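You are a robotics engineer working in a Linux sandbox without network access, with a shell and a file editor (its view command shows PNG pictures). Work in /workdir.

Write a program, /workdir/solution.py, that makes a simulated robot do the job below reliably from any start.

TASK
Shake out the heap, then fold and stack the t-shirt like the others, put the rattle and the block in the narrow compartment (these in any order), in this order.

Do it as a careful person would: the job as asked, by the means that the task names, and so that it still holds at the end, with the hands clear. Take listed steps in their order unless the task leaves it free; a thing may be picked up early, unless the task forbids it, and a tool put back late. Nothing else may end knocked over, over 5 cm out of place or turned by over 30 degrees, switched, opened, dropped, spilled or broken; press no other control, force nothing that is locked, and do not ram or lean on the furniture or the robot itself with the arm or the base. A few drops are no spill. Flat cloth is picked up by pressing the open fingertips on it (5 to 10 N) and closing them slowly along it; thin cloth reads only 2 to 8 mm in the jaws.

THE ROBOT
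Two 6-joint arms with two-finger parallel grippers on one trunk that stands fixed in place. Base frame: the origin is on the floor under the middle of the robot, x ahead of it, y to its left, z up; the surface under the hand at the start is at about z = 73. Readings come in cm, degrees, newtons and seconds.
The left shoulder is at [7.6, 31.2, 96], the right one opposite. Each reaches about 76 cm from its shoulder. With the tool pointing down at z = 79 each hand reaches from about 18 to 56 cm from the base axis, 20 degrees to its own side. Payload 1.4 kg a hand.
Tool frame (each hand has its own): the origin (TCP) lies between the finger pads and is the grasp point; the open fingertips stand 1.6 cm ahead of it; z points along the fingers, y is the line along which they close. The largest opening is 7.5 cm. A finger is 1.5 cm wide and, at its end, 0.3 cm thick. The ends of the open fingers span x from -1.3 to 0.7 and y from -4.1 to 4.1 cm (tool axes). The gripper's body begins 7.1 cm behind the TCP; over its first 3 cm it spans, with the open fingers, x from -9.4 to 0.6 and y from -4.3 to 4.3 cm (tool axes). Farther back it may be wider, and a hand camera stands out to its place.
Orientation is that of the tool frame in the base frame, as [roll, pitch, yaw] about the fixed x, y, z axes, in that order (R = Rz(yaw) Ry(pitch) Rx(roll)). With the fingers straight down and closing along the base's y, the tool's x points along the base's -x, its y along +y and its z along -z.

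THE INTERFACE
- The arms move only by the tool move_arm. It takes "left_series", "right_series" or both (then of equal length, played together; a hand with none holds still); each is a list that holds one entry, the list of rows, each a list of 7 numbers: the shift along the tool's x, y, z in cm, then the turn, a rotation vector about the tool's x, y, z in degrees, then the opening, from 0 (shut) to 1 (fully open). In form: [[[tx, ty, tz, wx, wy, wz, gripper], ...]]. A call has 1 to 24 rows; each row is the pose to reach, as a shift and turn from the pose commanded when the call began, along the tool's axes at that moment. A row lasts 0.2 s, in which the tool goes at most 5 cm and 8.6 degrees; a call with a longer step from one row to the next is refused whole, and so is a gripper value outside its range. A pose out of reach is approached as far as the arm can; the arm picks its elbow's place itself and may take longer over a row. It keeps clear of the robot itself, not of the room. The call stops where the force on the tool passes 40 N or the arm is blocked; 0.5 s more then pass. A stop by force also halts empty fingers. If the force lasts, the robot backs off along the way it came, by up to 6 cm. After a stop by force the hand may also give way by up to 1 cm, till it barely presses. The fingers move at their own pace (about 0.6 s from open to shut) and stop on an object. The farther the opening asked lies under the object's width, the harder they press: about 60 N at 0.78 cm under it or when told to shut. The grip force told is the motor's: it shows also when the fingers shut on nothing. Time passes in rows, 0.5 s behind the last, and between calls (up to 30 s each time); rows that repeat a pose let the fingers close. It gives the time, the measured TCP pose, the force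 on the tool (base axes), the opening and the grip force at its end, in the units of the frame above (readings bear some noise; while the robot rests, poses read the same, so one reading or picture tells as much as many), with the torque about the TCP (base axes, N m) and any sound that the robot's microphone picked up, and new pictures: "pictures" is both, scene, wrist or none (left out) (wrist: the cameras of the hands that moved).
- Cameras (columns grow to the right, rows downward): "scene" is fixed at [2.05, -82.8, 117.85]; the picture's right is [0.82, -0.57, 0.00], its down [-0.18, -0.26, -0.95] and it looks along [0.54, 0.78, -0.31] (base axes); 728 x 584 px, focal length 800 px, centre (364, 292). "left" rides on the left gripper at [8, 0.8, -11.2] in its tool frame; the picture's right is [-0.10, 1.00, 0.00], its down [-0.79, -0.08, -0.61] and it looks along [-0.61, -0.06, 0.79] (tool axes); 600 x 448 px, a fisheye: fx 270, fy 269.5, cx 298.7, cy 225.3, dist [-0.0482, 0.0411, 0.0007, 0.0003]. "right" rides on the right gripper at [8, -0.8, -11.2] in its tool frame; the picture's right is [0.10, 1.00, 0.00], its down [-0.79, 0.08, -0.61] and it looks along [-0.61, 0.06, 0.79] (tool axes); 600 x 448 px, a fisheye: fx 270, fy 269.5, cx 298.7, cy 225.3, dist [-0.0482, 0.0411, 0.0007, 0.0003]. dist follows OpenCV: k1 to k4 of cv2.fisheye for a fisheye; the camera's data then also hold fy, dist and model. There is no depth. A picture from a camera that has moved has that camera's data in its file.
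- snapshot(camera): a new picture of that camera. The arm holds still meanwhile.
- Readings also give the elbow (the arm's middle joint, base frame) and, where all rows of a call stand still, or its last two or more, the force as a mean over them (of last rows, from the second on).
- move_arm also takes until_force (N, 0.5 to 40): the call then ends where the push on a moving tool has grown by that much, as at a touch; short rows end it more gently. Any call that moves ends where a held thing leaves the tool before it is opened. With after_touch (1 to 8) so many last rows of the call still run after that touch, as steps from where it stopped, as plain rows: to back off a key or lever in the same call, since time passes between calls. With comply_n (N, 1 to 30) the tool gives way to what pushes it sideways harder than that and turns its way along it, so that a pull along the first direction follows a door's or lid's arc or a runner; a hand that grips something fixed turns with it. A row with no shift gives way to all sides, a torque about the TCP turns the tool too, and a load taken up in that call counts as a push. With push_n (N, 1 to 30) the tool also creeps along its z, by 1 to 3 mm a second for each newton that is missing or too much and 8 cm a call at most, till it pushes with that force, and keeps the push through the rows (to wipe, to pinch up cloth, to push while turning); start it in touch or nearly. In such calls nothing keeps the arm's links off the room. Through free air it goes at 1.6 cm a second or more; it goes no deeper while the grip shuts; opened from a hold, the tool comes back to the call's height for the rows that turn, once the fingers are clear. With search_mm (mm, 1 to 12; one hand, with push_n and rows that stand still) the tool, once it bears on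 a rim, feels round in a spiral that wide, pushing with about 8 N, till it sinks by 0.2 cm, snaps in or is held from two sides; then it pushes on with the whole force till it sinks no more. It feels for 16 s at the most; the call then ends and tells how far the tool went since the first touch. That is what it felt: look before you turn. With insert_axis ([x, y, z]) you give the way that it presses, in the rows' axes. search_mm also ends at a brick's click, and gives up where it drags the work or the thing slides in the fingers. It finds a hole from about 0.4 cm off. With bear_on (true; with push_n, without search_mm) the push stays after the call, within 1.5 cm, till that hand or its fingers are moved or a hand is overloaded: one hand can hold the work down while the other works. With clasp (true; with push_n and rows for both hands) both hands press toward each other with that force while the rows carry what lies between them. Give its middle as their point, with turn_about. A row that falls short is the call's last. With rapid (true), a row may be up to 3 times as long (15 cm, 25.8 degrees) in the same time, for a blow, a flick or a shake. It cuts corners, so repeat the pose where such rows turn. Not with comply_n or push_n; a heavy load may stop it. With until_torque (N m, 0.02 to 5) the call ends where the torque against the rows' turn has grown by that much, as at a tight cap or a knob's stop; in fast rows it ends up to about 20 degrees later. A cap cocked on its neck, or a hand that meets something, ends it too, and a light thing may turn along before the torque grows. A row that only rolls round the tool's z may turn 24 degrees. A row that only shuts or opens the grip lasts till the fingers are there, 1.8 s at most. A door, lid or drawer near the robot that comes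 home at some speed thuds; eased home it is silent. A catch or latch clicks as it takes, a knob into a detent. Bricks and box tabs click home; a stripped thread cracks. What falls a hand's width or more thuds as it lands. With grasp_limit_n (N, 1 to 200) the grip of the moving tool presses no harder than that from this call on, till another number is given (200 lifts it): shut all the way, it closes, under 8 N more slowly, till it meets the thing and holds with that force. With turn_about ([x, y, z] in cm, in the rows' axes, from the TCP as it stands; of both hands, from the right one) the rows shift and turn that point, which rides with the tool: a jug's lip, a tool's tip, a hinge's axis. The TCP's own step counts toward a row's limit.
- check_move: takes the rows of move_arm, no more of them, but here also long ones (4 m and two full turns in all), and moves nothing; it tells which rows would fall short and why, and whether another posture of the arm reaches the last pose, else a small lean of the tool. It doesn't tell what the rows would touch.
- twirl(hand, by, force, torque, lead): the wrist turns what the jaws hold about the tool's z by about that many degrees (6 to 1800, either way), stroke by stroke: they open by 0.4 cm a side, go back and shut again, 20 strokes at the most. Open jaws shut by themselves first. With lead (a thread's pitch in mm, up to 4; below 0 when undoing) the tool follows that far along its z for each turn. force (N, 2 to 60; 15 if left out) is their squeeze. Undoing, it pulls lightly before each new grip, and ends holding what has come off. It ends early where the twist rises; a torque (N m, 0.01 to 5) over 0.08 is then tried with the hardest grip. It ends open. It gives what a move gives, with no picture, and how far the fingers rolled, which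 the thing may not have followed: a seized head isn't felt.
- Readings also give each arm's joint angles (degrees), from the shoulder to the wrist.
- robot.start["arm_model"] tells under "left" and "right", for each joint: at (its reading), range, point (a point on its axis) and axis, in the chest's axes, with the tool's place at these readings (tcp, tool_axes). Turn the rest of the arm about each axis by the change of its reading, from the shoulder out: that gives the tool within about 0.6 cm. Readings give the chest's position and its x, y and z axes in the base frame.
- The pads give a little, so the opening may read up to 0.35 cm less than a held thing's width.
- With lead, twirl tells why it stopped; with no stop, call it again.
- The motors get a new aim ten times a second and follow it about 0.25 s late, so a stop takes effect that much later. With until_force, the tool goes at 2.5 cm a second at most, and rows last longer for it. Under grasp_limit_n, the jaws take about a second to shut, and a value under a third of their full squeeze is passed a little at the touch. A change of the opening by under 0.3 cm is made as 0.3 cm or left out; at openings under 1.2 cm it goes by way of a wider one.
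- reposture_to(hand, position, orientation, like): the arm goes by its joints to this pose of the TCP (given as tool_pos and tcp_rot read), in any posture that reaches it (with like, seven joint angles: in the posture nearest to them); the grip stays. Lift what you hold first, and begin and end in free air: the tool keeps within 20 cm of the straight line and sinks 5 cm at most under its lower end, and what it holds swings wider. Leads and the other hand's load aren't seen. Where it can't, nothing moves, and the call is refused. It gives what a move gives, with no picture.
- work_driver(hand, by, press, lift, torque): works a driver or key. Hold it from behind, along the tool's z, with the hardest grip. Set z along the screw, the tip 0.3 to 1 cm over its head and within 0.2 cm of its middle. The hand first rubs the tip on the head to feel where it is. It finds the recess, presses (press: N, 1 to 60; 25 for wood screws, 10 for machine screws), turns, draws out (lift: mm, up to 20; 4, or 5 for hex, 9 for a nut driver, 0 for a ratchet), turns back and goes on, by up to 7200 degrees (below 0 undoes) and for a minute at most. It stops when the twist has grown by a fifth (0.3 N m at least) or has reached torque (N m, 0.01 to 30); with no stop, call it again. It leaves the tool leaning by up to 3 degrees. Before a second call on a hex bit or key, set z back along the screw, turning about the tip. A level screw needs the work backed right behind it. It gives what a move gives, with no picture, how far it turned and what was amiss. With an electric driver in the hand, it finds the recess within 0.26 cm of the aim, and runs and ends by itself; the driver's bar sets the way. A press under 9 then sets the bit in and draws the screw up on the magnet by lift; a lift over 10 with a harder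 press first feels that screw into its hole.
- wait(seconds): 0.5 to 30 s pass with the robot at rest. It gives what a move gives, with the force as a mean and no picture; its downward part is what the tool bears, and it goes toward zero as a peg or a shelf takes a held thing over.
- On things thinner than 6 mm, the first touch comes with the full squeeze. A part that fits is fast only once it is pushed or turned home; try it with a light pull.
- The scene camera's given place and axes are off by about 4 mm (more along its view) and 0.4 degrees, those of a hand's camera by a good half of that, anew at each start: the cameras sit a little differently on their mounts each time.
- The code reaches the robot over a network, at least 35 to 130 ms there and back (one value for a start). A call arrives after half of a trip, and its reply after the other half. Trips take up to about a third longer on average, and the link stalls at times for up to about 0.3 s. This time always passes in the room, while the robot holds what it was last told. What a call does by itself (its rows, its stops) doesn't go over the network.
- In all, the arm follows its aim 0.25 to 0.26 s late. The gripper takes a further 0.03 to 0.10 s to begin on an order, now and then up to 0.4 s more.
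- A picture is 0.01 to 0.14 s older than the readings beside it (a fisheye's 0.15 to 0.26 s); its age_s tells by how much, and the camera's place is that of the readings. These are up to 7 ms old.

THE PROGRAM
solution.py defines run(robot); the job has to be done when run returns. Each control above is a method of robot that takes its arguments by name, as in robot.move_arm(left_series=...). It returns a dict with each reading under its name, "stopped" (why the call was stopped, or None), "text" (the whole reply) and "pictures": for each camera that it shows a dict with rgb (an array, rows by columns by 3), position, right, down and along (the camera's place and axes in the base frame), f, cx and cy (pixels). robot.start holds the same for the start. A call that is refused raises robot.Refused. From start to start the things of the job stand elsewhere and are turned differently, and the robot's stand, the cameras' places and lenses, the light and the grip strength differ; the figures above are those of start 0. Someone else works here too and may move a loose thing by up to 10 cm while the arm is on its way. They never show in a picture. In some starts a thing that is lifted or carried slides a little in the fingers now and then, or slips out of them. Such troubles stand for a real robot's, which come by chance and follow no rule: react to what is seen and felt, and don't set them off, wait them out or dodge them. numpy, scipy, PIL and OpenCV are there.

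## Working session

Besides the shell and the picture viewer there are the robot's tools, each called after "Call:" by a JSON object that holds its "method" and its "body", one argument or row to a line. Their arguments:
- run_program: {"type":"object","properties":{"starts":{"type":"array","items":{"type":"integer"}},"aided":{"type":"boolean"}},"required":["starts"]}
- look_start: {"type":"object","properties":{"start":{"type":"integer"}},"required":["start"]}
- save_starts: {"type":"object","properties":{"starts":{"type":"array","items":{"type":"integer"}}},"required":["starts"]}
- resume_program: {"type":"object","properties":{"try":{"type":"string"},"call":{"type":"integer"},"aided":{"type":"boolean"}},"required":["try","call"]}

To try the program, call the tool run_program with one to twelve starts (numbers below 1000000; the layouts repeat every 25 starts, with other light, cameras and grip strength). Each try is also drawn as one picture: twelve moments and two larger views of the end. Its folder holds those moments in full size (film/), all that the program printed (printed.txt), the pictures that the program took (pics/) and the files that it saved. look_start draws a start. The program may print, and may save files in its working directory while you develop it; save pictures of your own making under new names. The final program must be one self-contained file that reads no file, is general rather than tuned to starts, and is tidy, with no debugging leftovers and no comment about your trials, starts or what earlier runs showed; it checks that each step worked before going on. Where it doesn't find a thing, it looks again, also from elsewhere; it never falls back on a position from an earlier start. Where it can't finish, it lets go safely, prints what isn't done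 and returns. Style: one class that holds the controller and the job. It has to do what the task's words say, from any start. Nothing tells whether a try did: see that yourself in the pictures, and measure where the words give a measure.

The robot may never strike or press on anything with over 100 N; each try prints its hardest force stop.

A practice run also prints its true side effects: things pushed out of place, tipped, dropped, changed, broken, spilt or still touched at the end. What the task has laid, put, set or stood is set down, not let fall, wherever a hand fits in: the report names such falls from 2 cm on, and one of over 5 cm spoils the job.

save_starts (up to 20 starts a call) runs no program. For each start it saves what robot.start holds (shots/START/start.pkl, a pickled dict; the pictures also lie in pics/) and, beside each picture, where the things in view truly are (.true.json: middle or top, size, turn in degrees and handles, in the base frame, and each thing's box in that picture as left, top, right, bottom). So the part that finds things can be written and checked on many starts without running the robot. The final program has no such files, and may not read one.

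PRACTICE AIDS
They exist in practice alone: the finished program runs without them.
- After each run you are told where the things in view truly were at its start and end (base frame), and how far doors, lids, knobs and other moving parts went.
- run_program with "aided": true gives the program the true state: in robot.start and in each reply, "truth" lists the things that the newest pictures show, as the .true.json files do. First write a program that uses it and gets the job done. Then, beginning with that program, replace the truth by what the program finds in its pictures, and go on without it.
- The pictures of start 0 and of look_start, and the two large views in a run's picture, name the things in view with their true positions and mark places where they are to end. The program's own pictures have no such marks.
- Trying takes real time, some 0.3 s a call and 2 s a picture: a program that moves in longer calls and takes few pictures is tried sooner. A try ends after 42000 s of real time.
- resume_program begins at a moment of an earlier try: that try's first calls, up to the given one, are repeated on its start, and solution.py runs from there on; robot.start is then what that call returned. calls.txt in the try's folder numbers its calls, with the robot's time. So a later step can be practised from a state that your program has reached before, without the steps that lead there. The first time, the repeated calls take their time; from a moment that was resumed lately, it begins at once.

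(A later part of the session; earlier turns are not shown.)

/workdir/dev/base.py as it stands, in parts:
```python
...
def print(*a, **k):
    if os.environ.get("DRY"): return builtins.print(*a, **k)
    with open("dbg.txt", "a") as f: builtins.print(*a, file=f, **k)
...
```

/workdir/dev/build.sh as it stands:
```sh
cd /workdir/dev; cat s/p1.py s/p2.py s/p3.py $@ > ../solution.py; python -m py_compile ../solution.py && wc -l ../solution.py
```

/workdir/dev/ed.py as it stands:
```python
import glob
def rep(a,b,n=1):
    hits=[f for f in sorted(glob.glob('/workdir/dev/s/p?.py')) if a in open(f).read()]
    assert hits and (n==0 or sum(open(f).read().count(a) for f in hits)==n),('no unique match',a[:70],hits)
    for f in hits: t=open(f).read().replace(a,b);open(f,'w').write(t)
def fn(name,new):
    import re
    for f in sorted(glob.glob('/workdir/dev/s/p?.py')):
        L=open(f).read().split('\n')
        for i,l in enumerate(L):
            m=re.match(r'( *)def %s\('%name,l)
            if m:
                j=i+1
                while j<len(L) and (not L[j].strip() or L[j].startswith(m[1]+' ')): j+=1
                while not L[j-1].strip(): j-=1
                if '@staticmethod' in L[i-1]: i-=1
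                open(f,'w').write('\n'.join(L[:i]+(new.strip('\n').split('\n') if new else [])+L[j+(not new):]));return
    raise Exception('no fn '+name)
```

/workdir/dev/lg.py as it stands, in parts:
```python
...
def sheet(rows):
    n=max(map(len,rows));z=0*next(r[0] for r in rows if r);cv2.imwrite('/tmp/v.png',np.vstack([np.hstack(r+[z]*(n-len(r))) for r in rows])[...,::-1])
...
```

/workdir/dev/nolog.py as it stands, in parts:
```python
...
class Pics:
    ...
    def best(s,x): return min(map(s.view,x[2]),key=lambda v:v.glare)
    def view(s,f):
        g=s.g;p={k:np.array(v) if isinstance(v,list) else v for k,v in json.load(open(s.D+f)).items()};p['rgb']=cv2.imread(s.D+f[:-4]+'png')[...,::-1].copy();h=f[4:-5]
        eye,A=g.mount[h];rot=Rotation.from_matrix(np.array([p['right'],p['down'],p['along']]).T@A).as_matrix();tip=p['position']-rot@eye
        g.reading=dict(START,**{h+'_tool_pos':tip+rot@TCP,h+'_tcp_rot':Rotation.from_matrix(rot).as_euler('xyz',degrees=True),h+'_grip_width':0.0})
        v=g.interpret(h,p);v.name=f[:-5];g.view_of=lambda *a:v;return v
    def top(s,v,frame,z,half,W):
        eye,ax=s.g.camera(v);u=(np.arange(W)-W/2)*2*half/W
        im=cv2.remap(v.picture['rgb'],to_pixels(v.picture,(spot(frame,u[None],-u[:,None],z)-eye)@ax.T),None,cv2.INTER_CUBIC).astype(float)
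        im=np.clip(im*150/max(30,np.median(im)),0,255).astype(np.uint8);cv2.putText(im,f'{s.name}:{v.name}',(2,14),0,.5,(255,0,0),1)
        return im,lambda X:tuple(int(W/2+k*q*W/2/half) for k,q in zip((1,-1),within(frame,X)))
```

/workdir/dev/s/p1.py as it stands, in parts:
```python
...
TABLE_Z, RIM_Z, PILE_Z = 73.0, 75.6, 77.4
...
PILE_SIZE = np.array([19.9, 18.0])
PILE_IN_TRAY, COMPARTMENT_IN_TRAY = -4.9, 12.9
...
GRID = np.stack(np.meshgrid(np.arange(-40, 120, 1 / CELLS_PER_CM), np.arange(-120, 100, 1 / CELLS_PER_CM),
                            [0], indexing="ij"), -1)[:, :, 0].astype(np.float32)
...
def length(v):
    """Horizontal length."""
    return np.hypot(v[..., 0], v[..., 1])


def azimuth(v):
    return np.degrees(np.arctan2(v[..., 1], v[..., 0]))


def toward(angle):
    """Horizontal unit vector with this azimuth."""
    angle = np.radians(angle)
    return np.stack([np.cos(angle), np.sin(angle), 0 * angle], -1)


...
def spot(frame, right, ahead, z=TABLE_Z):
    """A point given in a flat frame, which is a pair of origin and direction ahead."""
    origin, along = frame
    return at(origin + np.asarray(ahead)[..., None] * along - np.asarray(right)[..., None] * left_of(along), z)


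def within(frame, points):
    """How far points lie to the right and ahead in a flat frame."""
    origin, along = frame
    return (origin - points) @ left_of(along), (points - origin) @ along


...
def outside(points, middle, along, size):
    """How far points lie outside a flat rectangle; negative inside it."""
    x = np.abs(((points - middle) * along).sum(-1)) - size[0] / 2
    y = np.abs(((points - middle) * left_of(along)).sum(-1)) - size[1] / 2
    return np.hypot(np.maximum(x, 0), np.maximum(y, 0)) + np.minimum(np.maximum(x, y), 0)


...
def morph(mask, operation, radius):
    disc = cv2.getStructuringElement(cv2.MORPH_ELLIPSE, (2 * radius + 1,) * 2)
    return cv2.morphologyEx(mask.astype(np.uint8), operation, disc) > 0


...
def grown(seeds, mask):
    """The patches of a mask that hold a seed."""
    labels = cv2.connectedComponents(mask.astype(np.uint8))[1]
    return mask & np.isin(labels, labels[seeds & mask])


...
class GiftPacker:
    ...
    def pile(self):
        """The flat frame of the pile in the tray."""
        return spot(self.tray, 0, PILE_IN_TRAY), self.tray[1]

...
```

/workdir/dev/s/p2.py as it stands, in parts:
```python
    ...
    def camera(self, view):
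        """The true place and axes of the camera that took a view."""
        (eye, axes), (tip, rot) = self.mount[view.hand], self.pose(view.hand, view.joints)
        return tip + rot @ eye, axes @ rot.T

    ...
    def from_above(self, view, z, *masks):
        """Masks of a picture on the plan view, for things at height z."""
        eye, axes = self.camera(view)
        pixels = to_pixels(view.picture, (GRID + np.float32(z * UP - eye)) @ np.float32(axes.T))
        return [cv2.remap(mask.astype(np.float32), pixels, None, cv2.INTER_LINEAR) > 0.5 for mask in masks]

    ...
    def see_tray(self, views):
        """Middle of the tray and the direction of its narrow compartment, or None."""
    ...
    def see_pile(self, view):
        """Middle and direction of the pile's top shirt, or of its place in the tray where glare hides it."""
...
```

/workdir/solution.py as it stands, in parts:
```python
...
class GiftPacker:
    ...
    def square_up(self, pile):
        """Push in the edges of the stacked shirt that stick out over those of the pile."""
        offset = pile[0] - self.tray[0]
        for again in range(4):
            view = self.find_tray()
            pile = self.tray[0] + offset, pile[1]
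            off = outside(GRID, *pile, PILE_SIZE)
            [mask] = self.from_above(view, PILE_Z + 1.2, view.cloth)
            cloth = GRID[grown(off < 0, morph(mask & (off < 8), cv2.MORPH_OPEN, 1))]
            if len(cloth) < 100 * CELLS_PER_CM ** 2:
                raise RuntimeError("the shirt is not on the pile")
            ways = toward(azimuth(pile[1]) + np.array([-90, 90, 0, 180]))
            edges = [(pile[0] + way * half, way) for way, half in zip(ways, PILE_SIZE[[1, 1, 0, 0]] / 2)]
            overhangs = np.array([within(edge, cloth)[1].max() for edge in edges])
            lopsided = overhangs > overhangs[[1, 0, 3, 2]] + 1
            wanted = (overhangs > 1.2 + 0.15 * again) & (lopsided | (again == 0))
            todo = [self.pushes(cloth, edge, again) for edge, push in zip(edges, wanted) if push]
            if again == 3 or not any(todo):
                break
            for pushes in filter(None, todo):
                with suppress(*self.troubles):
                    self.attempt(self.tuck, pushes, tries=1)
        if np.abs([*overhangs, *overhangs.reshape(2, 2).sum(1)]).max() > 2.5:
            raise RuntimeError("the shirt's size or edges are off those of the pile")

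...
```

Call:
{"method": "run_program", "body": {
  "starts": [636,637,638,639,640,641,642,643,644,645,646,647]
}}

```text
start 636: the program ran to its end; ended at 430 s after 226 calls; force stops 0; side effects: none; picture: runs/056_start636/film.png
truly, at the start (base frame, cm): green baby t-shirt middle [39.4, 13.1, 75.3], its own corners (two of the hem, then the upper outer ends) [[31.3, 9.0, 73.2], [39.6, 5.1, 74.5], [47.0, 6.0, 74.1], [33.4, 22.1, 73.1]], the middle of its top edge [50.6, 12.6, 74.5], 24% lying open; rattle middle [31.0, 39.5, 74.6], turned -40.0 degrees; narrow compartment top [58.3, -25.9, 73.6], turned -84.0 degrees; block middle [54.8, 29.7, 74.9], turned 136.0 degrees; folded baby t-shirt middle [40.7, -28.1, 76.6], turned -83.0 degrees; folded baby t-shirt middle [41.2, -27.2, 74.6], turned -86.0 degrees; wooden gift tray middle [45.5, -27.2, 74.3], turned -84.0 degrees
truly, at the end (base frame, cm): green baby t-shirt middle [40.6, -27.2, 79.0], its own corners (two of the hem, then the upper outer ends) [[47.4, -23.0, 79.0], [47.2, -28.2, 79.0], [44.7, -23.3, 79.5], [43.6, -30.0, 78.9]], the middle of its top edge [49.8, -27.0, 78.2], 27% lying open; rattle middle [58.3, -29.1, 75.2], turned 96.0 degrees; narrow compartment top [58.3, -25.9, 73.6], turned -84.0 degrees; block middle [56.8, -19.4, 75.5], turned 96.0 degrees; folded baby t-shirt middle [40.7, -28.1, 76.6], turned -83.0 degrees
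truly, parts that move: light switch rocker turns from -7 (shut) to 7 (open) degrees: -7 at the start, -7 to -7 on the way, -7 at the end
Trouble in pack toys: a move was stopped: stopped in row 6 (left hand): the held thing left the tool; the commanded pose is now the measured one.

start 637: the program ran to its end; ended at 385 s after 206 calls; force stops 0; side effects: none; picture: runs/056_start637/film.png
truly, at the start (base frame, cm): green baby t-shirt middle [47.9, -0.1, 75.3], its own corners (two of the hem, then the upper outer ends) [[39.1, -2.3, 73.2], [46.2, -8.0, 74.5], [53.7, -8.7, 74.1], [44.1, 10.0, 73.1]], the middle of its top edge [58.7, -3.1, 74.5], 24% lying open; rattle middle [51.4, 37.2, 74.6], turned -173.0 degrees; narrow compartment top [65.9, -32.3, 73.6], turned -84.0 degrees; block middle [38.1, 42.5, 74.9], turned -71.0 degrees; folded baby t-shirt middle [48.3, -34.6, 76.6], turned -83.0 degrees; folded baby t-shirt middle [48.8, -33.7, 74.6], turned -85.0 degrees; wooden gift tray middle [53.1, -33.7, 74.3], turned -84.0 degrees
truly, at the end (base frame, cm): green baby t-shirt middle [47.0, -34.0, 79.0], its own corners (two of the hem, then the upper outer ends) [[55.3, -33.2, 78.4], [54.7, -39.6, 78.1], [49.6, -29.0, 80.1], [44.8, -32.4, 79.0]], the middle of its top edge [56.8, -31.6, 78.5], 29% lying open; rattle middle [65.4, -35.1, 75.2], turned 97.0 degrees; narrow compartment top [65.5, -31.6, 73.6], turned -83.0 degrees; block middle [64.3, -25.2, 75.5], turned -172.0 degrees
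truly, parts that move: light switch rocker turns from -7 (shut) to 7 (open) degrees: -7 at the start, -7 to -7 on the way, -7 at the end

start 638: the program ran to its end; ended at 364 s after 189 calls; force stops 0; side effects: none; picture: runs/056_start638/film.png
truly, at the start (base frame, cm): green baby t-shirt middle [39.8, -33.7, 75.3], its own corners (two of the hem, then the upper outer ends) [[31.2, -31.1, 73.2], [34.4, -39.6, 74.6], [40.4, -44.1, 74.2], [41.7, -23.1, 73.1]], the middle of its top edge [47.5, -41.9, 74.5], 24% lying open; rattle middle [62.1, -0.6, 74.6], turned 71.0 degrees; narrow compartment top [36.0, -59.3, 73.6], turned -130.0 degrees; block middle [46.8, -15.6, 74.9], turned -51.0 degrees; folded baby t-shirt middle [22.3, -48.1, 76.6], turned -129.0 degrees; folded baby t-shirt middle [23.2, -47.9, 74.6], turned -132.0 degrees; wooden gift tray middle [26.2, -51.0, 74.3], turned -130.0 degrees
truly, at the end (base frame, cm): green baby t-shirt middle [24.9, -50.5, 79.2], its own corners (two of the hem, then the upper outer ends) [[29.9, -53.6, 78.8], [25.9, -58.2, 79.1], [29.9, -52.5, 79.6], [26.6, -48.8, 79.7]], the middle of its top edge [33.1, -57.6, 77.9], 29% lying open; rattle middle [36.5, -64.3, 75.2], turned -132.0 degrees; narrow compartment top [38.7, -62.1, 73.6], turned -133.0 degrees; block middle [42.6, -56.8, 75.5], turned -132.0 degrees; folded baby t-shirt middle [25.4, -50.4, 76.6], turned -131.0 degrees; folded baby t-shirt middle [26.2, -50.4, 74.6], turned -134.0 degrees; wooden gift tray middle [29.2, -53.4, 74.3], turned -133.0 degrees
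truly, parts that move: light switch rocker turns from -7 (shut) to 7 (open) degrees: -7 at the start, -7 to -7 on the way, -7 at the end

start 639: the program ran to its end; ended at 447 s after 233 calls; force stops 0; side effects: none; picture: runs/056_start639/film.png
truly, at the start (base frame, cm): green baby t-shirt middle [35.7, -5.0, 75.3], its own corners (two of the hem, then the upper outer ends) [[27.2, -8.3, 73.2], [35.0, -13.1, 74.5], [42.5, -12.9, 74.1], [30.7, 4.5, 73.1]], the middle of its top edge [46.8, -6.8, 74.5], 24% lying open; rattle middle [34.6, 18.8, 74.6], turned -57.0 degrees; narrow compartment top [57.1, -48.5, 73.6], turned -110.0 degrees; block middle [28.6, 33.3, 74.9], turned -99.0 degrees; folded baby t-shirt middle [40.4, -42.6, 76.6], turned -109.0 degrees; folded baby t-shirt middle [40.7, -42.4, 74.6], turned -112.0 degrees; wooden gift tray middle [45.1, -44.0, 74.3], turned -110.0 degrees
truly, at the end (base frame, cm): green baby t-shirt middle [39.3, -42.0, 79.3], its own corners (two of the hem, then the upper outer ends) [[46.7, -43.1, 79.6], [41.1, -45.2, 78.2], [45.0, -39.7, 80.3], [40.9, -38.9, 79.1]], the middle of its top edge [48.6, -46.1, 77.7], 27% lying open; rattle middle [55.1, -52.6, 75.2], turned 70.0 degrees; narrow compartment top [56.5, -48.5, 73.6], turned -110.0 degrees; block middle [58.5, -42.9, 75.5], turned 85.0 degrees; folded baby t-shirt middle [39.3, -43.2, 76.6], turned -110.0 degrees; light switch rocker middle [68.6, 42.0, 114.3], turned to -7.0 degrees (shut -7.0, open 7.0)
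truly, parts that move: light switch rocker turns from -7 (shut) to 7 (open) degrees: -7 at the start, -7 to -7 on the way, -7 at the end

start 640: the program ran to its end; ended at 526 s after 267 calls; force stops 0; side effects: none; picture: runs/056_start640/film.png
truly, at the start (base frame, cm): green baby t-shirt middle [34.4, -34.4, 75.3], its own corners (two of the hem, then the upper outer ends) [[25.5, -32.8, 73.2], [29.6, -40.9, 74.5], [36.1, -44.7, 74.1], [35.2, -23.7, 73.1]], the middle of its top edge [43.0, -41.7, 74.5], 24% lying open; rattle middle [63.1, -6.2, 74.6], turned -94.0 degrees; narrow compartment top [21.4, -71.4, 73.6], turned -111.0 degrees; block middle [51.4, 4.5, 74.9], turned -53.0 degrees; folded baby t-shirt middle [4.7, -65.3, 76.6], turned -110.0 degrees; wooden gift tray middle [9.4, -66.7, 74.3], turned -111.0 degrees; folded baby t-shirt middle [5.5, -64.7, 74.6], turned -113.0 degrees
truly, at the end (base frame, cm): green baby t-shirt middle [3.4, -65.2, 79.0], its own corners (two of the hem, then the upper outer ends) [[8.8, -64.8, 78.8], [6.4, -65.6, 78.8], [9.0, -65.9, 78.3], [3.9, -63.4, 78.6]], the middle of its top edge [13.3, -69.6, 77.8], 30% lying open; rattle middle [21.4, -73.0, 75.2], turned 71.0 degrees; narrow compartment top [22.4, -71.3, 73.6], turned -110.0 degrees; block middle [23.4, -64.6, 75.5], turned -110.0 degrees
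truly, parts that move: light switch rocker turns from -7 (shut) to 7 (open) degrees: -7 at the start, -7 to -7 on the way, -7 at the end
Trouble in make room: a move was stopped: stopped in row 1 (right hand): the held thing left the tool; the commanded pose is now the measured one.

start 641: the program ran to its end; ended at 368 s after 188 calls; force stops 0; side effects: none; picture: runs/056_start641/film.png
truly, at the start (base frame, cm): green baby t-shirt middle [44.8, -28.9, 75.3], its own corners (two of the hem, then the upper outer ends) [[36.1, -31.8, 73.2], [43.7, -36.9, 74.5], [51.2, -37.1, 74.1], [40.2, -19.2, 73.1]], the middle of its top edge [55.8, -31.1, 74.5], 24% lying open; rattle middle [40.7, -4.9, 74.6], turned -47.0 degrees; narrow compartment top [64.3, -59.4, 73.6], turned -83.0 degrees; block middle [51.2, 15.9, 74.9], turned -176.0 degrees
truly, at the end (base frame, cm): green baby t-shirt middle [44.6, -61.5, 79.1], its own corners (two of the hem, then the upper outer ends) [[50.9, -61.2, 79.1], [51.5, -64.8, 78.5], [51.3, -58.3, 79.3], [45.0, -61.7, 78.2]], the middle of its top edge [54.7, -60.2, 77.9], 27% lying open; rattle middle [64.7, -61.1, 75.2], turned -83.0 degrees; narrow compartment top [64.4, -58.4, 73.6], turned -83.0 degrees; block middle [63.7, -52.1, 75.5], turned 157.0 degrees
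truly, parts that move: light switch rocker turns from -7 (shut) to 7 (open) degrees: -7 at the start, -7 to -7 on the way, -7 at the end

start 642: the program ran to its end; ended at 475 s after 241 calls; force stops 0; side effects: none; picture: runs/056_start642/film.png
truly, at the start (base frame, cm): green baby t-shirt middle [48.4, 0.1, 75.3], its own corners (two of the hem, then the upper outer ends) [[39.3, 0.2, 73.2], [44.9, -7.1, 74.5], [51.9, -9.7, 74.1], [47.3, 10.8, 73.1]], the middle of its top edge [58.1, -5.5, 74.5], 24% lying open; rattle middle [36.8, 30.0, 74.6], turned 152.0 degrees; narrow compartment top [66.0, -41.6, 73.6], turned -105.0 degrees; block middle [41.2, 45.6, 74.9], turned 61.0 degrees
truly, at the end (base frame, cm): green baby t-shirt middle [46.4, -37.4, 79.0], its own corners (two of the hem, then the upper outer ends) [[51.9, -38.4, 78.5], [49.4, -39.9, 78.6], [52.8, -41.4, 77.8], [47.5, -36.0, 78.6]], the middle of its top edge [58.1, -38.7, 77.7], 32% lying open; rattle middle [64.4, -46.0, 75.2], turned -101.0 degrees; narrow compartment top [65.8, -41.6, 73.6], turned -105.0 degrees; block middle [67.5, -35.8, 75.5], turned -74.0 degrees; folded baby t-shirt middle [47.9, -37.4, 76.6], turned -101.0 degrees
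truly, parts that move: light switch rocker turns from -7 (shut) to 7 (open) degrees: -7 at the start, -7 to -7 on the way, -7 at the end
Trouble in square up: the shirt's size or edges are off those of the pile.

start 643: the program ran to its end; ended at 404 s after 221 calls; force stops 0; side effects: none; picture: runs/056_start643/film.png
truly, at the start (base frame, cm): green baby t-shirt middle [47.2, 10.0, 75.3], its own corners (two of the hem, then the upper outer ends) [[38.1, 11.0, 73.2], [42.8, 3.2, 74.5], [49.6, -0.1, 74.1], [47.1, 20.8, 73.1]], the middle of its top edge [56.2, 3.4, 74.5], 24% lying open; rattle middle [49.8, 37.0, 74.6], turned 31.0 degrees; narrow compartment top [71.1, -21.1, 73.6], turned -93.0 degrees; block middle [31.7, 39.4, 74.9], turned 151.0 degrees; folded baby t-shirt middle [53.3, -20.6, 76.6], turned -92.0 degrees; folded baby t-shirt middle [53.9, -20.1, 74.6], turned -94.0 degrees; wooden gift tray middle [58.2, -20.5, 74.3], turned -93.0 degrees
truly, at the end (base frame, cm): green baby t-shirt middle [51.1, -20.9, 79.2], its own corners (two of the hem, then the upper outer ends) [[56.6, -19.1, 78.3], [54.3, -21.7, 78.5], [57.6, -15.8, 79.6], [51.2, -23.1, 79.3]], the middle of its top edge [61.8, -20.6, 77.8], 26% lying open; rattle middle [70.5, -24.0, 75.2], turned 89.0 degrees; narrow compartment top [70.5, -20.6, 73.6], turned -91.0 degrees; block middle [70.6, -13.5, 75.5], turned 15.0 degrees; folded baby t-shirt middle [52.7, -20.8, 76.6], turned -89.0 degrees; folded baby t-shirt middle [53.4, -20.3, 74.6], turned -92.0 degrees; wooden gift tray middle [57.6, -20.4, 74.3], turned -91.0 degrees
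truly, parts that move: light switch rocker turns from -7 (shut) to 7 (open) degrees: -7 at the start, -7 to -7 on the way, -7 at the end

start 644: the program ran to its end; ended at 455 s after 236 calls; force stops 0; side effects: none; picture: runs/056_start644/film.png
truly, at the start (base frame, cm): green baby t-shirt middle [36.6, -39.6, 75.3], its own corners (two of the hem, then the upper outer ends) [[29.1, -34.4, 73.2], [29.6, -43.5, 74.5], [33.9, -49.6, 74.1], [41.6, -30.1, 73.1]], the middle of its top edge [41.4, -49.7, 74.5], 24% lying open; rattle middle [66.1, -15.3, 74.6], turned -34.0 degrees; narrow compartment top [21.3, -74.3, 73.6], turned -120.0 degrees; block middle [41.0, -12.0, 74.9], turned -97.0 degrees; folded baby t-shirt middle [5.8, -65.7, 76.6], turned -119.0 degrees; folded baby t-shirt middle [6.7, -65.2, 74.6], turned -121.0 degrees; wooden gift tray middle [10.2, -67.8, 74.3], turned -120.0 degrees
truly, at the end (base frame, cm): green baby t-shirt middle [4.5, -65.9, 79.5], its own corners (two of the hem, then the upper outer ends) [[12.4, -70.2, 78.4], [4.6, -67.6, 81.1], [9.8, -68.4, 78.7], [7.6, -59.9, 77.8]], the middle of its top edge [12.5, -72.9, 79.4], 26% lying open; rattle middle [19.6, -77.6, 75.2], turned -120.0 degrees; narrow compartment top [21.9, -74.4, 73.6], turned -120.0 degrees; block middle [24.1, -68.3, 75.5], turned -119.0 degrees; folded baby t-shirt middle [6.3, -65.9, 76.6], turned -119.0 degrees
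truly, parts that move: light switch rocker turns from -7 (shut) to 7 (open) degrees: -7 at the start, -7 to -7 on the way, -7 at the end

start 645: the program ran to its end; ended at 415 s after 204 calls; force stops 0; side effects: none; picture: runs/056_start645/film.png
truly, at the start (base frame, cm): green baby t-shirt middle [42.9, -33.2, 75.3], its own corners (two of the hem, then the upper outer ends) [[35.5, -27.9, 73.2], [35.9, -37.0, 74.5], [40.1, -43.2, 74.1], [48.1, -23.8, 73.1]], the middle of its top edge [47.6, -43.4, 74.5], 24% lying open; rattle middle [58.5, -16.2, 74.6], turned -109.0 degrees; narrow compartment top [22.1, -68.9, 73.6], turned -159.0 degrees; block middle [53.2, 7.6, 74.9], turned 27.0 degrees; folded baby t-shirt middle [15.4, -52.5, 76.6], turned -158.0 degrees; folded baby t-shirt middle [15.8, -52.5, 74.6], turned -160.0 degrees; wooden gift tray middle [17.5, -56.9, 74.3], turned -159.0 degrees
truly, at the end (base frame, cm): green baby t-shirt middle [15.1, -55.5, 79.0], its own corners (two of the hem, then the upper outer ends) [[20.1, -60.4, 78.3], [14.6, -62.2, 78.7], [18.5, -59.3, 79.9], [15.8, -60.9, 78.2]], the middle of its top edge [19.1, -64.0, 77.8], 29% lying open; rattle middle [19.5, -73.6, 75.2], turned 21.0 degrees; narrow compartment top [22.2, -72.3, 73.6], turned -159.0 degrees; block middle [28.1, -69.7, 75.5], turned 21.0 degrees; folded baby t-shirt middle [15.7, -55.6, 76.6], turned -157.0 degrees; folded baby t-shirt middle [15.9, -55.9, 74.6], turned -161.0 degrees; wooden gift tray middle [17.7, -60.2, 74.3], turned -159.0 degrees
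truly, parts that move: light switch rocker turns from -7 (shut) to 7 (open) degrees: -7 at the start, -7 to -7 on the way, -7 at the end

start 646: the program ran to its end; ended at 388 s after 214 calls; force stops 0; side effects: none; picture: runs/056_start646/film.png
truly, at the start (base frame, cm): green baby t-shirt middle [34.6, -14.1, 75.3], its own corners (two of the hem, then the upper outer ends) [[25.5, -13.2, 73.2], [30.3, -21.0, 74.5], [37.1, -24.2, 74.1], [34.4, -3.4, 73.1]], the middle of its top edge [43.7, -20.6, 74.5], 24% lying open; rattle middle [48.5, 19.7, 74.6], turned -20.0 degrees; narrow compartment top [50.2, -55.7, 73.6], turned -101.0 degrees; block middle [58.2, 29.9, 74.9], turned 85.0 degrees; folded baby t-shirt middle [32.7, -52.8, 76.6], turned -100.0 degrees; folded baby t-shirt middle [33.2, -52.4, 74.6], turned -102.0 degrees
truly, at the end (base frame, cm): green baby t-shirt middle [31.3, -51.3, 79.1], its own corners (two of the hem, then the upper outer ends) [[38.9, -52.7, 78.3], [34.0, -55.0, 78.5], [37.4, -47.0, 78.8], [33.6, -54.1, 78.4]], the middle of its top edge [40.7, -53.2, 78.0], 26% lying open; rattle middle [48.9, -59.2, 75.2], turned 78.0 degrees; narrow compartment top [50.2, -55.3, 73.6], turned -102.0 degrees; block middle [51.5, -48.9, 75.5], turned 3.0 degrees; folded baby t-shirt middle [32.8, -51.8, 76.6], turned -101.0 degrees
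truly, parts that move: light switch rocker turns from -7 (shut) to 7 (open) degrees: -7 at the start, -7 to -7 on the way, -7 at the end; door lever turns from 0 (shut) to 40 (open) degrees: -0 at the start, -0 to -0 on the way, -0 at the end

start 647: the program ran to its end; ended at 432 s after 229 calls; force stops 0; side effects: none; picture: runs/056_start647/film.png
truly, at the start (base frame, cm): green baby t-shirt middle [47.1, -4.9, 75.3], its own corners (two of the hem, then the upper outer ends) [[38.0, -4.9, 73.2], [43.6, -12.1, 74.5], [50.6, -14.7, 74.1], [45.9, 5.8, 73.1]], the middle of its top edge [56.8, -10.5, 74.5], 24% lying open; rattle middle [40.8, 39.3, 74.6], turned -101.0 degrees; narrow compartment top [65.1, -43.4, 73.6], turned -87.0 degrees; block middle [38.9, 22.0, 74.9], turned -47.0 degrees; folded baby t-shirt middle [47.4, -44.8, 76.6], turned -86.0 degrees; folded baby t-shirt middle [48.0, -44.1, 74.6], turned -88.0 degrees; wooden gift tray middle [52.3, -44.1, 74.3], turned -87.0 degrees
truly, at the end (base frame, cm): green baby t-shirt middle [45.0, -44.5, 79.1], its own corners (two of the hem, then the upper outer ends) [[51.7, -45.0, 79.1], [52.1, -47.2, 78.8], [49.0, -40.5, 80.0], [42.8, -44.0, 78.1]], the middle of its top edge [54.6, -43.5, 77.8], 27% lying open; rattle middle [64.6, -47.6, 75.2], turned 92.0 degrees; narrow compartment top [64.3, -43.5, 73.6], turned -88.0 degrees; block middle [64.0, -37.8, 75.5], turned -88.0 degrees
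truly, parts that move: light switch rocker turns from -7 (shut) to 7 (open) degrees: -7 at the start, -7 to -7 on the way, -7 at the end
```

```bash
cd /workdir/dev; md5sum ../solution.py; cat judge.py; timeout 500 python judge.py 056
```

```text
f9f9c30454d51f5e63e15f0b7591e2fa  ../solution.py
"""judge.py RUN [starts]: measure the final tray from a run's own pictures (no log needed)"""
from lg import *
import json
run=sys.argv[1];S=sys.argv[2].split(',') if len(sys.argv)>2 else sorted((p.split('start')[1] for p in glob.glob(f'/workdir/runs/{run}_start*')),key=int)
START=Log('034','160').E[0]['r'];ims=[]
for s in S:
    D=f'/workdir/runs/{run}_start{s}/pics/';g=GiftPacker(SimpleNamespace(start=START,Refused=KeyError))
    F=sorted(f for f in os.listdir(D) if f.endswith('.json') and 'scene' not in f and not f.startswith('000'))
    def view(f):
        p={k:np.array(v) if isinstance(v,list) else v for k,v in json.load(open(D+f)).items()};p['rgb']=cv2.imread(D+f[:-4]+'png')[...,::-1].copy();h=f[4:-5]
        eye,A=g.mount[h];rot=Rotation.from_matrix(np.array([p['right'],p['down'],p['along']]).T@A).as_matrix();tip=p['position']-rot@eye
        g.reading=dict(START,**{h+'_tool_pos':tip+rot@TCP,h+'_tcp_rot':Rotation.from_matrix(rot).as_euler('xyz',degrees=True),h+'_grip_width':0.0})
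        v=g.interpret(h,p);v.name=f[:-5];return v
    G=[]
    for f in F:
        p=np.array(json.load(open(D+f))['position']);h=f[4:-5];last=next((x for x in G[::-1] if x[0]==h),None)
        if last and np.linalg.norm(last[1]-p)<.3 and int(f[:3])-int(last[2][-1][:3])==1: last[2].append(f)
        else: G.append((h,p,[f]))
    best=lambda x:min(map(view,x[2]),key=lambda v:v.glare)
    n=0;V=[]
    while n<len(G)-1 and G[n][0]=='left' and G[n+1][0]=='right' and n<18: n+=2
    V=[best(x) for x in G[:n]];heap=g.calibrate(V)['heap'];g.table=g.see_table(V,heap);V+=[best(x) for x in G[n:n+3]];g.calibrate(V);g.table=g.see_table(V,heap)
    home=g.see_tray([V[n]]) or g.see_tray(V);g.tray=home;p0=g.see_pile(V[n]);off=within(home,p0[0]);da=azimuth(p0[1])-azimuth(home[1])
    R=[x for x in G if x[0]=='right'];row=[];txt=[]
    def measure(v):
        t=g.see_tray([v]);t=t[0],t[1]*np.sign(t[1]@home[1]);fr=(spot(t,*off),toward(azimuth(t[1])+da))
        b=outside(GRID,*fr,PILE_SIZE);m=grown(b<0,morph(g.from_above(v,79.0,v.cloth)[0]&(b<8),cv2.MORPH_OPEN,1));c=GRID[filled(m.shape,outlines(m)[:1])];x,y=within(fr,c)
        ys=np.arange(y.min()+1,y.max()-1,.5);xs=np.arange(x.min()+1,x.max()-1,.5)
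        P=[[-x[abs(y-k)<.3].min() for k in ys],[x[abs(y-k)<.3].max() for k in ys],[-y[abs(x-k)<.3].min() for k in xs]]
        eye,ax=g.camera(v);W=310;u=(np.arange(W)-W/2)*42/W;c0=(spot(fr,0,4),fr[1])
        im=cv2.remap(v.picture['rgb'],to_pixels(v.picture,(spot(c0,u[None],-u[:,None],79)-eye)@ax.T),None,cv2.INTER_CUBIC).astype(float);im=np.clip(im*140/max(30,np.median(im)),0,255).astype(np.uint8)
        cv2.polylines(im,[np.int32([(W/2+a*W/42,W/2-b*W/42) for a,b in zip(*within(c0,corners(*fr,PILE_SIZE)))])],True,(255,255,0),1);cv2.putText(im,f'{s}:{v.name[:3]}',(2,14),0,.5,(255,0,0),1)
        return im,f"size {np.ptp(x):.1f}x{np.ptp(y):.1f} edges {np.array([-x.min()-9,x.max()-9,-y.min()-9.95,y.max()-9.95])} out {max(max(p)-np.median(p) for p in P):.1f} slant {np.degrees(np.arctan2(length(eye-fr[0]),eye[2]-79)):.0f}"
    end=best(R[-1]);near=next(v for v in map(best,R[-2::-1]) if g.camera(v)[0][2]>100)
    for v in (near,end):
        try: im,t=measure(v);ims.append(im);txt.append(t)
        except Exception as e: ims.append(np.zeros((310,310,3),np.uint8));txt.append(repr(e)[:40])
    print(s,' | '.join(txt),flush=True)
grid(ims,6)
636 size 18.4x19.5 edges [ 0.8 -0.4 -0.9  0.5] out 1.0 slant 4 | size 18.3x19.4 edges [ 0.8 -0.4 -0.9  0.5] out 1.0 slant 3
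637 size 19.8x19.7 edges [ 0.7  1.1 -0.6  0.3] out 0.9 slant 3 | size 19.7x19.5 edges [ 0.6  1.1 -0.9  0.5] out 0.8 slant 19
638 size 18.3x19.9 edges [-0.1  0.5 -0.6  0.7] out 0.9 slant 13 | size 18.4x19.9 edges [-0.   0.4 -0.7  0.7] out 0.8 slant 13
639 size 17.7x20.0 edges [ 0.1 -0.4 -0.1  0.2] out 0.7 slant 15 | size 17.5x20.2 edges [ 0.  -0.5  0.   0.3] out 0.7 slant 3
640 size 18.2x21.4 edges [-0.5  0.7  1.3  0.3] out 0.6 slant 3 | size 18.1x21.5 edges [-0.6  0.7  1.4  0.2] out 0.6 slant 15
641 size 18.6x20.1 edges [-0.8  1.4  1.1 -0.9] out 1.9 slant 12 | size 18.4x20.2 edges [-1.1  1.5  1.  -0.7] out 1.6 slant 21
642 size 20.4x21.5 edges [1.  1.4 1.5 0. ] out 1.3 slant 2 | size 20.5x21.5 edges [1.2 1.3 1.4 0.2] out 1.4 slant 3
643 size 16.2x20.7 edges [-1.4 -0.5  1.1 -0.3] out 0.7 slant 4 | size 16.3x20.6 edges [-1.3 -0.4  0.7 -0. ] out 1.0 slant 3
644 size 18.4x20.7 edges [-0.9  1.4  0.8 -0. ] out 1.9 slant 13 | size 18.4x20.8 edges [-1.1  1.5  1.1 -0.3] out 1.8 slant 6
645 size 19.2x19.6 edges [ 0.9  0.3 -0.1 -0.2] out 1.5 slant 4 | size 19.4x19.9 edges [ 1.   0.4  0.2 -0.2] out 1.2 slant 4
646 size 18.0x19.4 edges [-0.1  0.2  0.1 -0.5] out 1.0 slant 3 | size 17.9x19.1 edges [-0.1 -0.   0.2 -0.9] out 0.9 slant 12
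647 size 17.7x19.6 edges [-0.4  0.2  0.4 -0.7] out 0.8 slant 3 | size 17.8x18.9 edges [-0.4  0.3 -0.4 -0.6] out 0.8 slant 19
```

View /tmp/v.png

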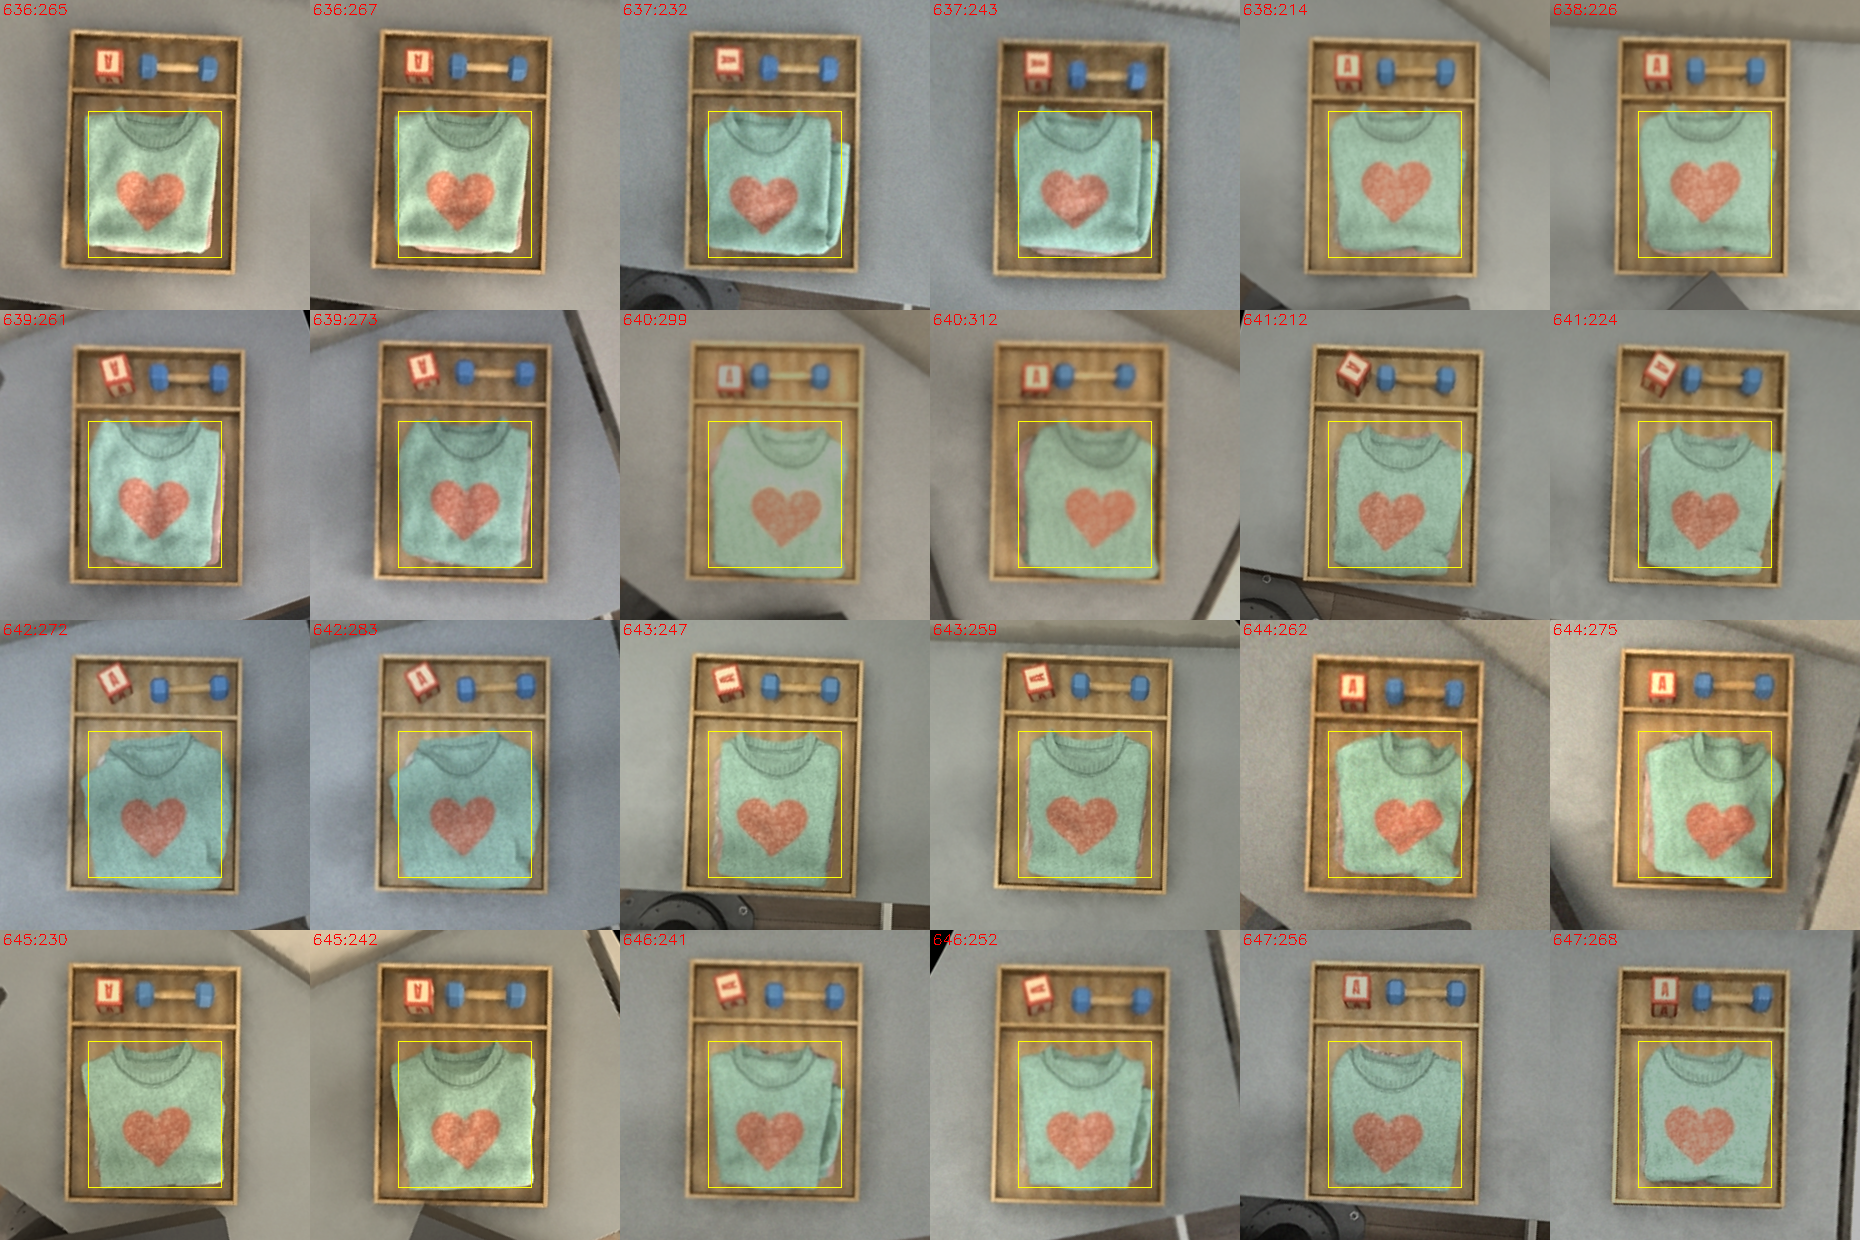

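```bash
cd /workdir/dev; cat > v8.py <<'E'
from nolog import *
from multiprocessing import Pool
def one(a):
    P=Pics(*a.split(':'));g=P.g;pile=None;out=[];ims=[]
    for x in P.G[P.first:]:
        if x[0]!='right' or x[1][2]<108: continue
        v=P.best(x);t=g.see_tray([v])
        if t is None or length(g.camera(v)[0]-t[0])>25: continue
        if pile is None or not out:
            b=outside(GRID,spot(t,0,PILE_IN_TRAY),t[1],PILE_SIZE)<0
            if g.from_above(v,PILE_Z+1.2,v.cloth)[0][b].mean()<.4:
                g.tray=t;pile=g.see_pile(v);offset=pile[0]-t[0];t0=t;continue
        if pile is None or length(t[0]-t0[0])>2: continue
        p=t[0]+offset,pile[1];off=outside(GRID,*p,PILE_SIZE);[mask]=g.from_above(v,PILE_Z+1.2,v.cloth)
        cloth=GRID[grown(off<0,morph(mask&(off<8),cv2.MORPH_OPEN,1))]
        if len(cloth)<1000: continue
        ways=toward(azimuth(p[1])+np.array([-90,90,0,180]));edges=[(p[0]+w*h,w) for w,h in zip(ways,PILE_SIZE[[1,1,0,0]]/2)]
        o=[];u=[]
        for e in edges:
            X,Y=within(e,cloth);prof=[Y[abs(X-k)<.5].max() for k in np.arange(-7,7.1,1) if (abs(X-k)<.5).any()];o.append(Y.max());u.append(Y.max()-np.median(prof))
        out.append(f"{v.name[:3]} o{np.array(o)} u{np.array(u)}");ims.append(P.top(v,p,78.5,16,250)[0])
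    return a,out[:5],ims[:6]
if __name__=='__main__':
    R=Pool(4).map(one,sys.argv[1:])
    for a,o,_ in R: print(a);[print('   ',l) for l in o]
    sheet([r[2] for r in R if r[2]])
E
timeout 400 python v8.py 056:641 056:644 056:642 056:645
```

```text
056:641
    167 o[ 1.1 -0.6 -0.8  1.1] u[1.2 0.2 1.1 0.3]
    169 o[ 1.2 -0.6 -0.7  1.1] u[1.4 0.2 1.2 0.3]
    190 o[ 1.1 -0.6 -0.7  1.1] u[1.5 0.2 1.2 0.4]
    210 o[ 1.2 -0.6 -0.7  1.1] u[1.3 0.2 1.2 0.3]
    212 o[ 1.1 -0.6 -0.7  1.2] u[1.4 0.2 1.2 0.4]
056:644
    182 o[ 1.3 -0.6  0.2  0.8] u[1.8 0.7 1.1 1.5]
    187 o[ 1.1 -0.6  0.2  0.7] u[1.6 0.7 1.1 1.4]
    189 o[ 1.1 -0.6  0.2  0.8] u[1.6 0.7 1.  1.5]
    211 o[ 1.1 -0.6  0.2  0.8] u[1.6 0.8 1.1 1.5]
    260 o[ 1.1 -0.5  0.2  0.7] u[1.6 0.8 1.2 1.4]
056:642
    146 o[1.8 1.6 0.8 0.7] u[0.4 0.6 1.  0.2]
    156 o[1.7 0.9 0.6 1. ] u[0.3 0.7 0.7 0.4]
    162 o[1.  1.6 0.7 1.2] u[0.2 0.6 1.1 0.3]
    168 o[0.9 1.8 0.7 1.1] u[0.2 0.9 1.  0.3]
    174 o[1.9 0.3 0.4 1.3] u[0.2 0.6 0.7 0.4]
056:645
    177 o[ 1.2  0.6  0.1 -0.4] u[0.7 0.9 0.9 0.2]
    181 o[ 0.3  1.   0.1 -0.4] u[0.3 1.  1.  0.1]
    184 o[ 0.3  1.   0.1 -0.4] u[0.3 1.  1.  0.1]
    206 o[ 0.3  1.   0.2 -0.5] u[0.3 1.  1.  0.1]
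    228 o[ 0.3  1.   0.1 -0.4] u[0.3 1.  1.  0.1]
```

View /tmp/v.png

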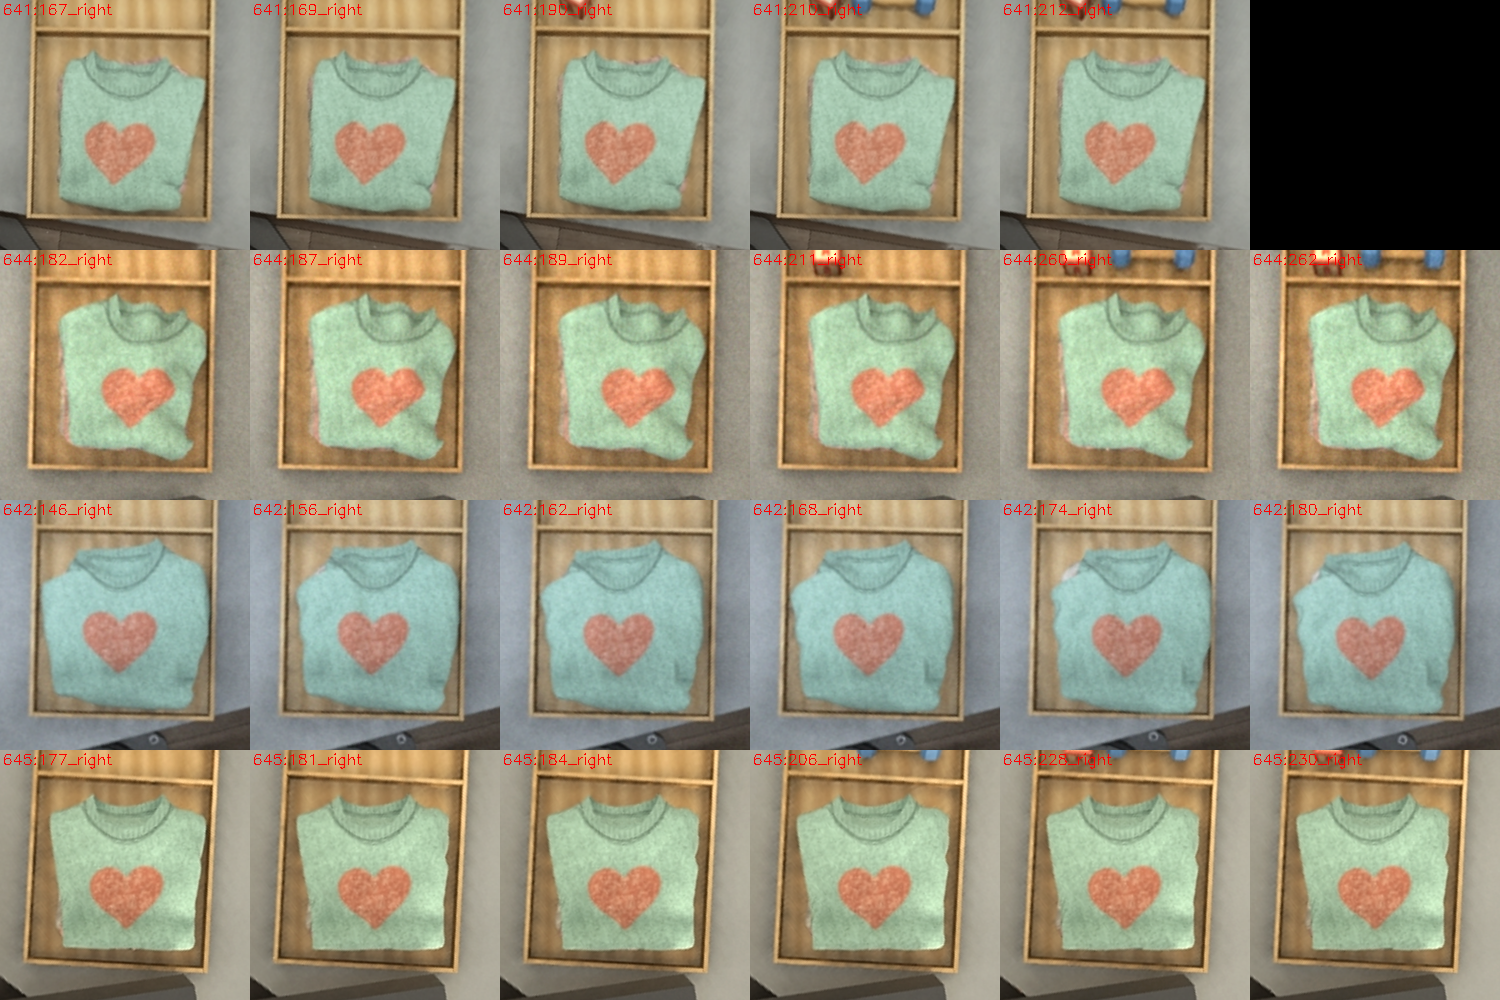

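```bash
cd /workdir/dev; python - <<'E'
from ed import *
rep('''    @staticmethod
    def pushes(cloth, edge, again):''','''    @staticmethod
    def bulge(cloth, edge):
        """How far the cloth sticks out of its own outline, along an edge of the pile."""
        x, y = within(edge, cloth)
        return y.max() - np.median([np.max(y[np.abs(x - place) < 0.5], initial=-9) for place in range(-7, 8)])

    @staticmethod
    def pushes(cloth, edge, again):''')
rep('''            wanted = (overhangs > 1.2 + 0.15 * again) & (lopsided | (again == 0))
''','''            wanted = (overhangs > 1.2 + 0.15 * again) & (lopsided | (again == 0))
            wanted[:2] |= [again < 2 and self.bulge(cloth, side) > 1.05 for side in edges[:2]]
''')
rep('"""Push in the edges of the stacked shirt that stick out over those of the pile."""','"""Push in the edges of the stacked shirt that stick out over those of the pile, or bulge."""')
E
bash build.sh; diff final_050.py ../solution.py; awk 'length>120' ../solution.py | wc -l
cat > v9.py <<'E'
from nolog import *
P=Pics('056',sys.argv[1]);g=P.g
for x in P.G[P.first:]:
    if x[0]!='right' or x[1][2]<108 or int(x[2][0][:3])>=int(sys.argv[2]): continue
    v=P.best(x);t=g.see_tray([v])
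    if t is not None and length(g.camera(v)[0]-t[0])<25: g.tray=t;pile=g.see_pile(v)
v=P.view(sys.argv[2]+'_right.json');g.find_tray=lambda:v;g.tuck=lambda p:print('  tuck',[(np.array(within(pile,a)),np.array(within(pile,b))) for a,b in p])
try: g.square_up(pile)
except RuntimeError as e: print(e)
E
for a in "641 167" "644 182" "645 177"; do (python v9.py $a 2>&1 | sed "s/^/$a/" | cut -c1-200) & done; wait
```

```text
1746 ../solution.py
1342a1343,1348
>     def bulge(cloth, edge):
>         """How far the cloth sticks out of its own outline, along an edge of the pile."""
>         x, y = within(edge, cloth)
>         return y.max() - np.median([np.max(y[np.abs(x - place) < 0.5], initial=-9) for place in range(-7, 8)])
> 
>     @staticmethod
1367c1373
<         """Push in the edges of the stacked shirt that stick out over those of the pile."""
---
>         """Push in the edges of the stacked shirt that stick out over those of the pile, or bulge."""
1381a1388
>             wanted[:2] |= [again < 2 and self.bulge(cloth, side) > 1.05 for side in edges[:2]]
0
644 182  tuck [(array([12.1,  7. ]), array([9.2, 7. ])), (array([12.3,  2.3]), array([9.2, 2.3]))]
644 182  tuck [(array([12.1,  7. ]), array([8.6, 7. ])), (array([12.3,  2.3]), array([8.6, 2.3]))]
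641 167  tuck [(array([12.1,  7. ]), array([9.2, 7. ])), (array([12. ,  2.3]), array([9.2, 2.3]))]
641 167  tuck [(array([12.1,  7. ]), array([8.6, 7. ])), (array([12. ,  2.3]), array([8.6, 2.3]))]
645 177  tuck [(array([12.4,  7. ]), array([9.2, 7. ])), (array([12.3,  2.3]), array([9.2, 2.3]))]
```

```bash
cd /workdir/dev; cp ../solution.py final_057.py; cp -r s s057; md5sum ../solution.py
```

```text
52f9d869a2dc21dda680aa558dd994c1  ../solution.py
```

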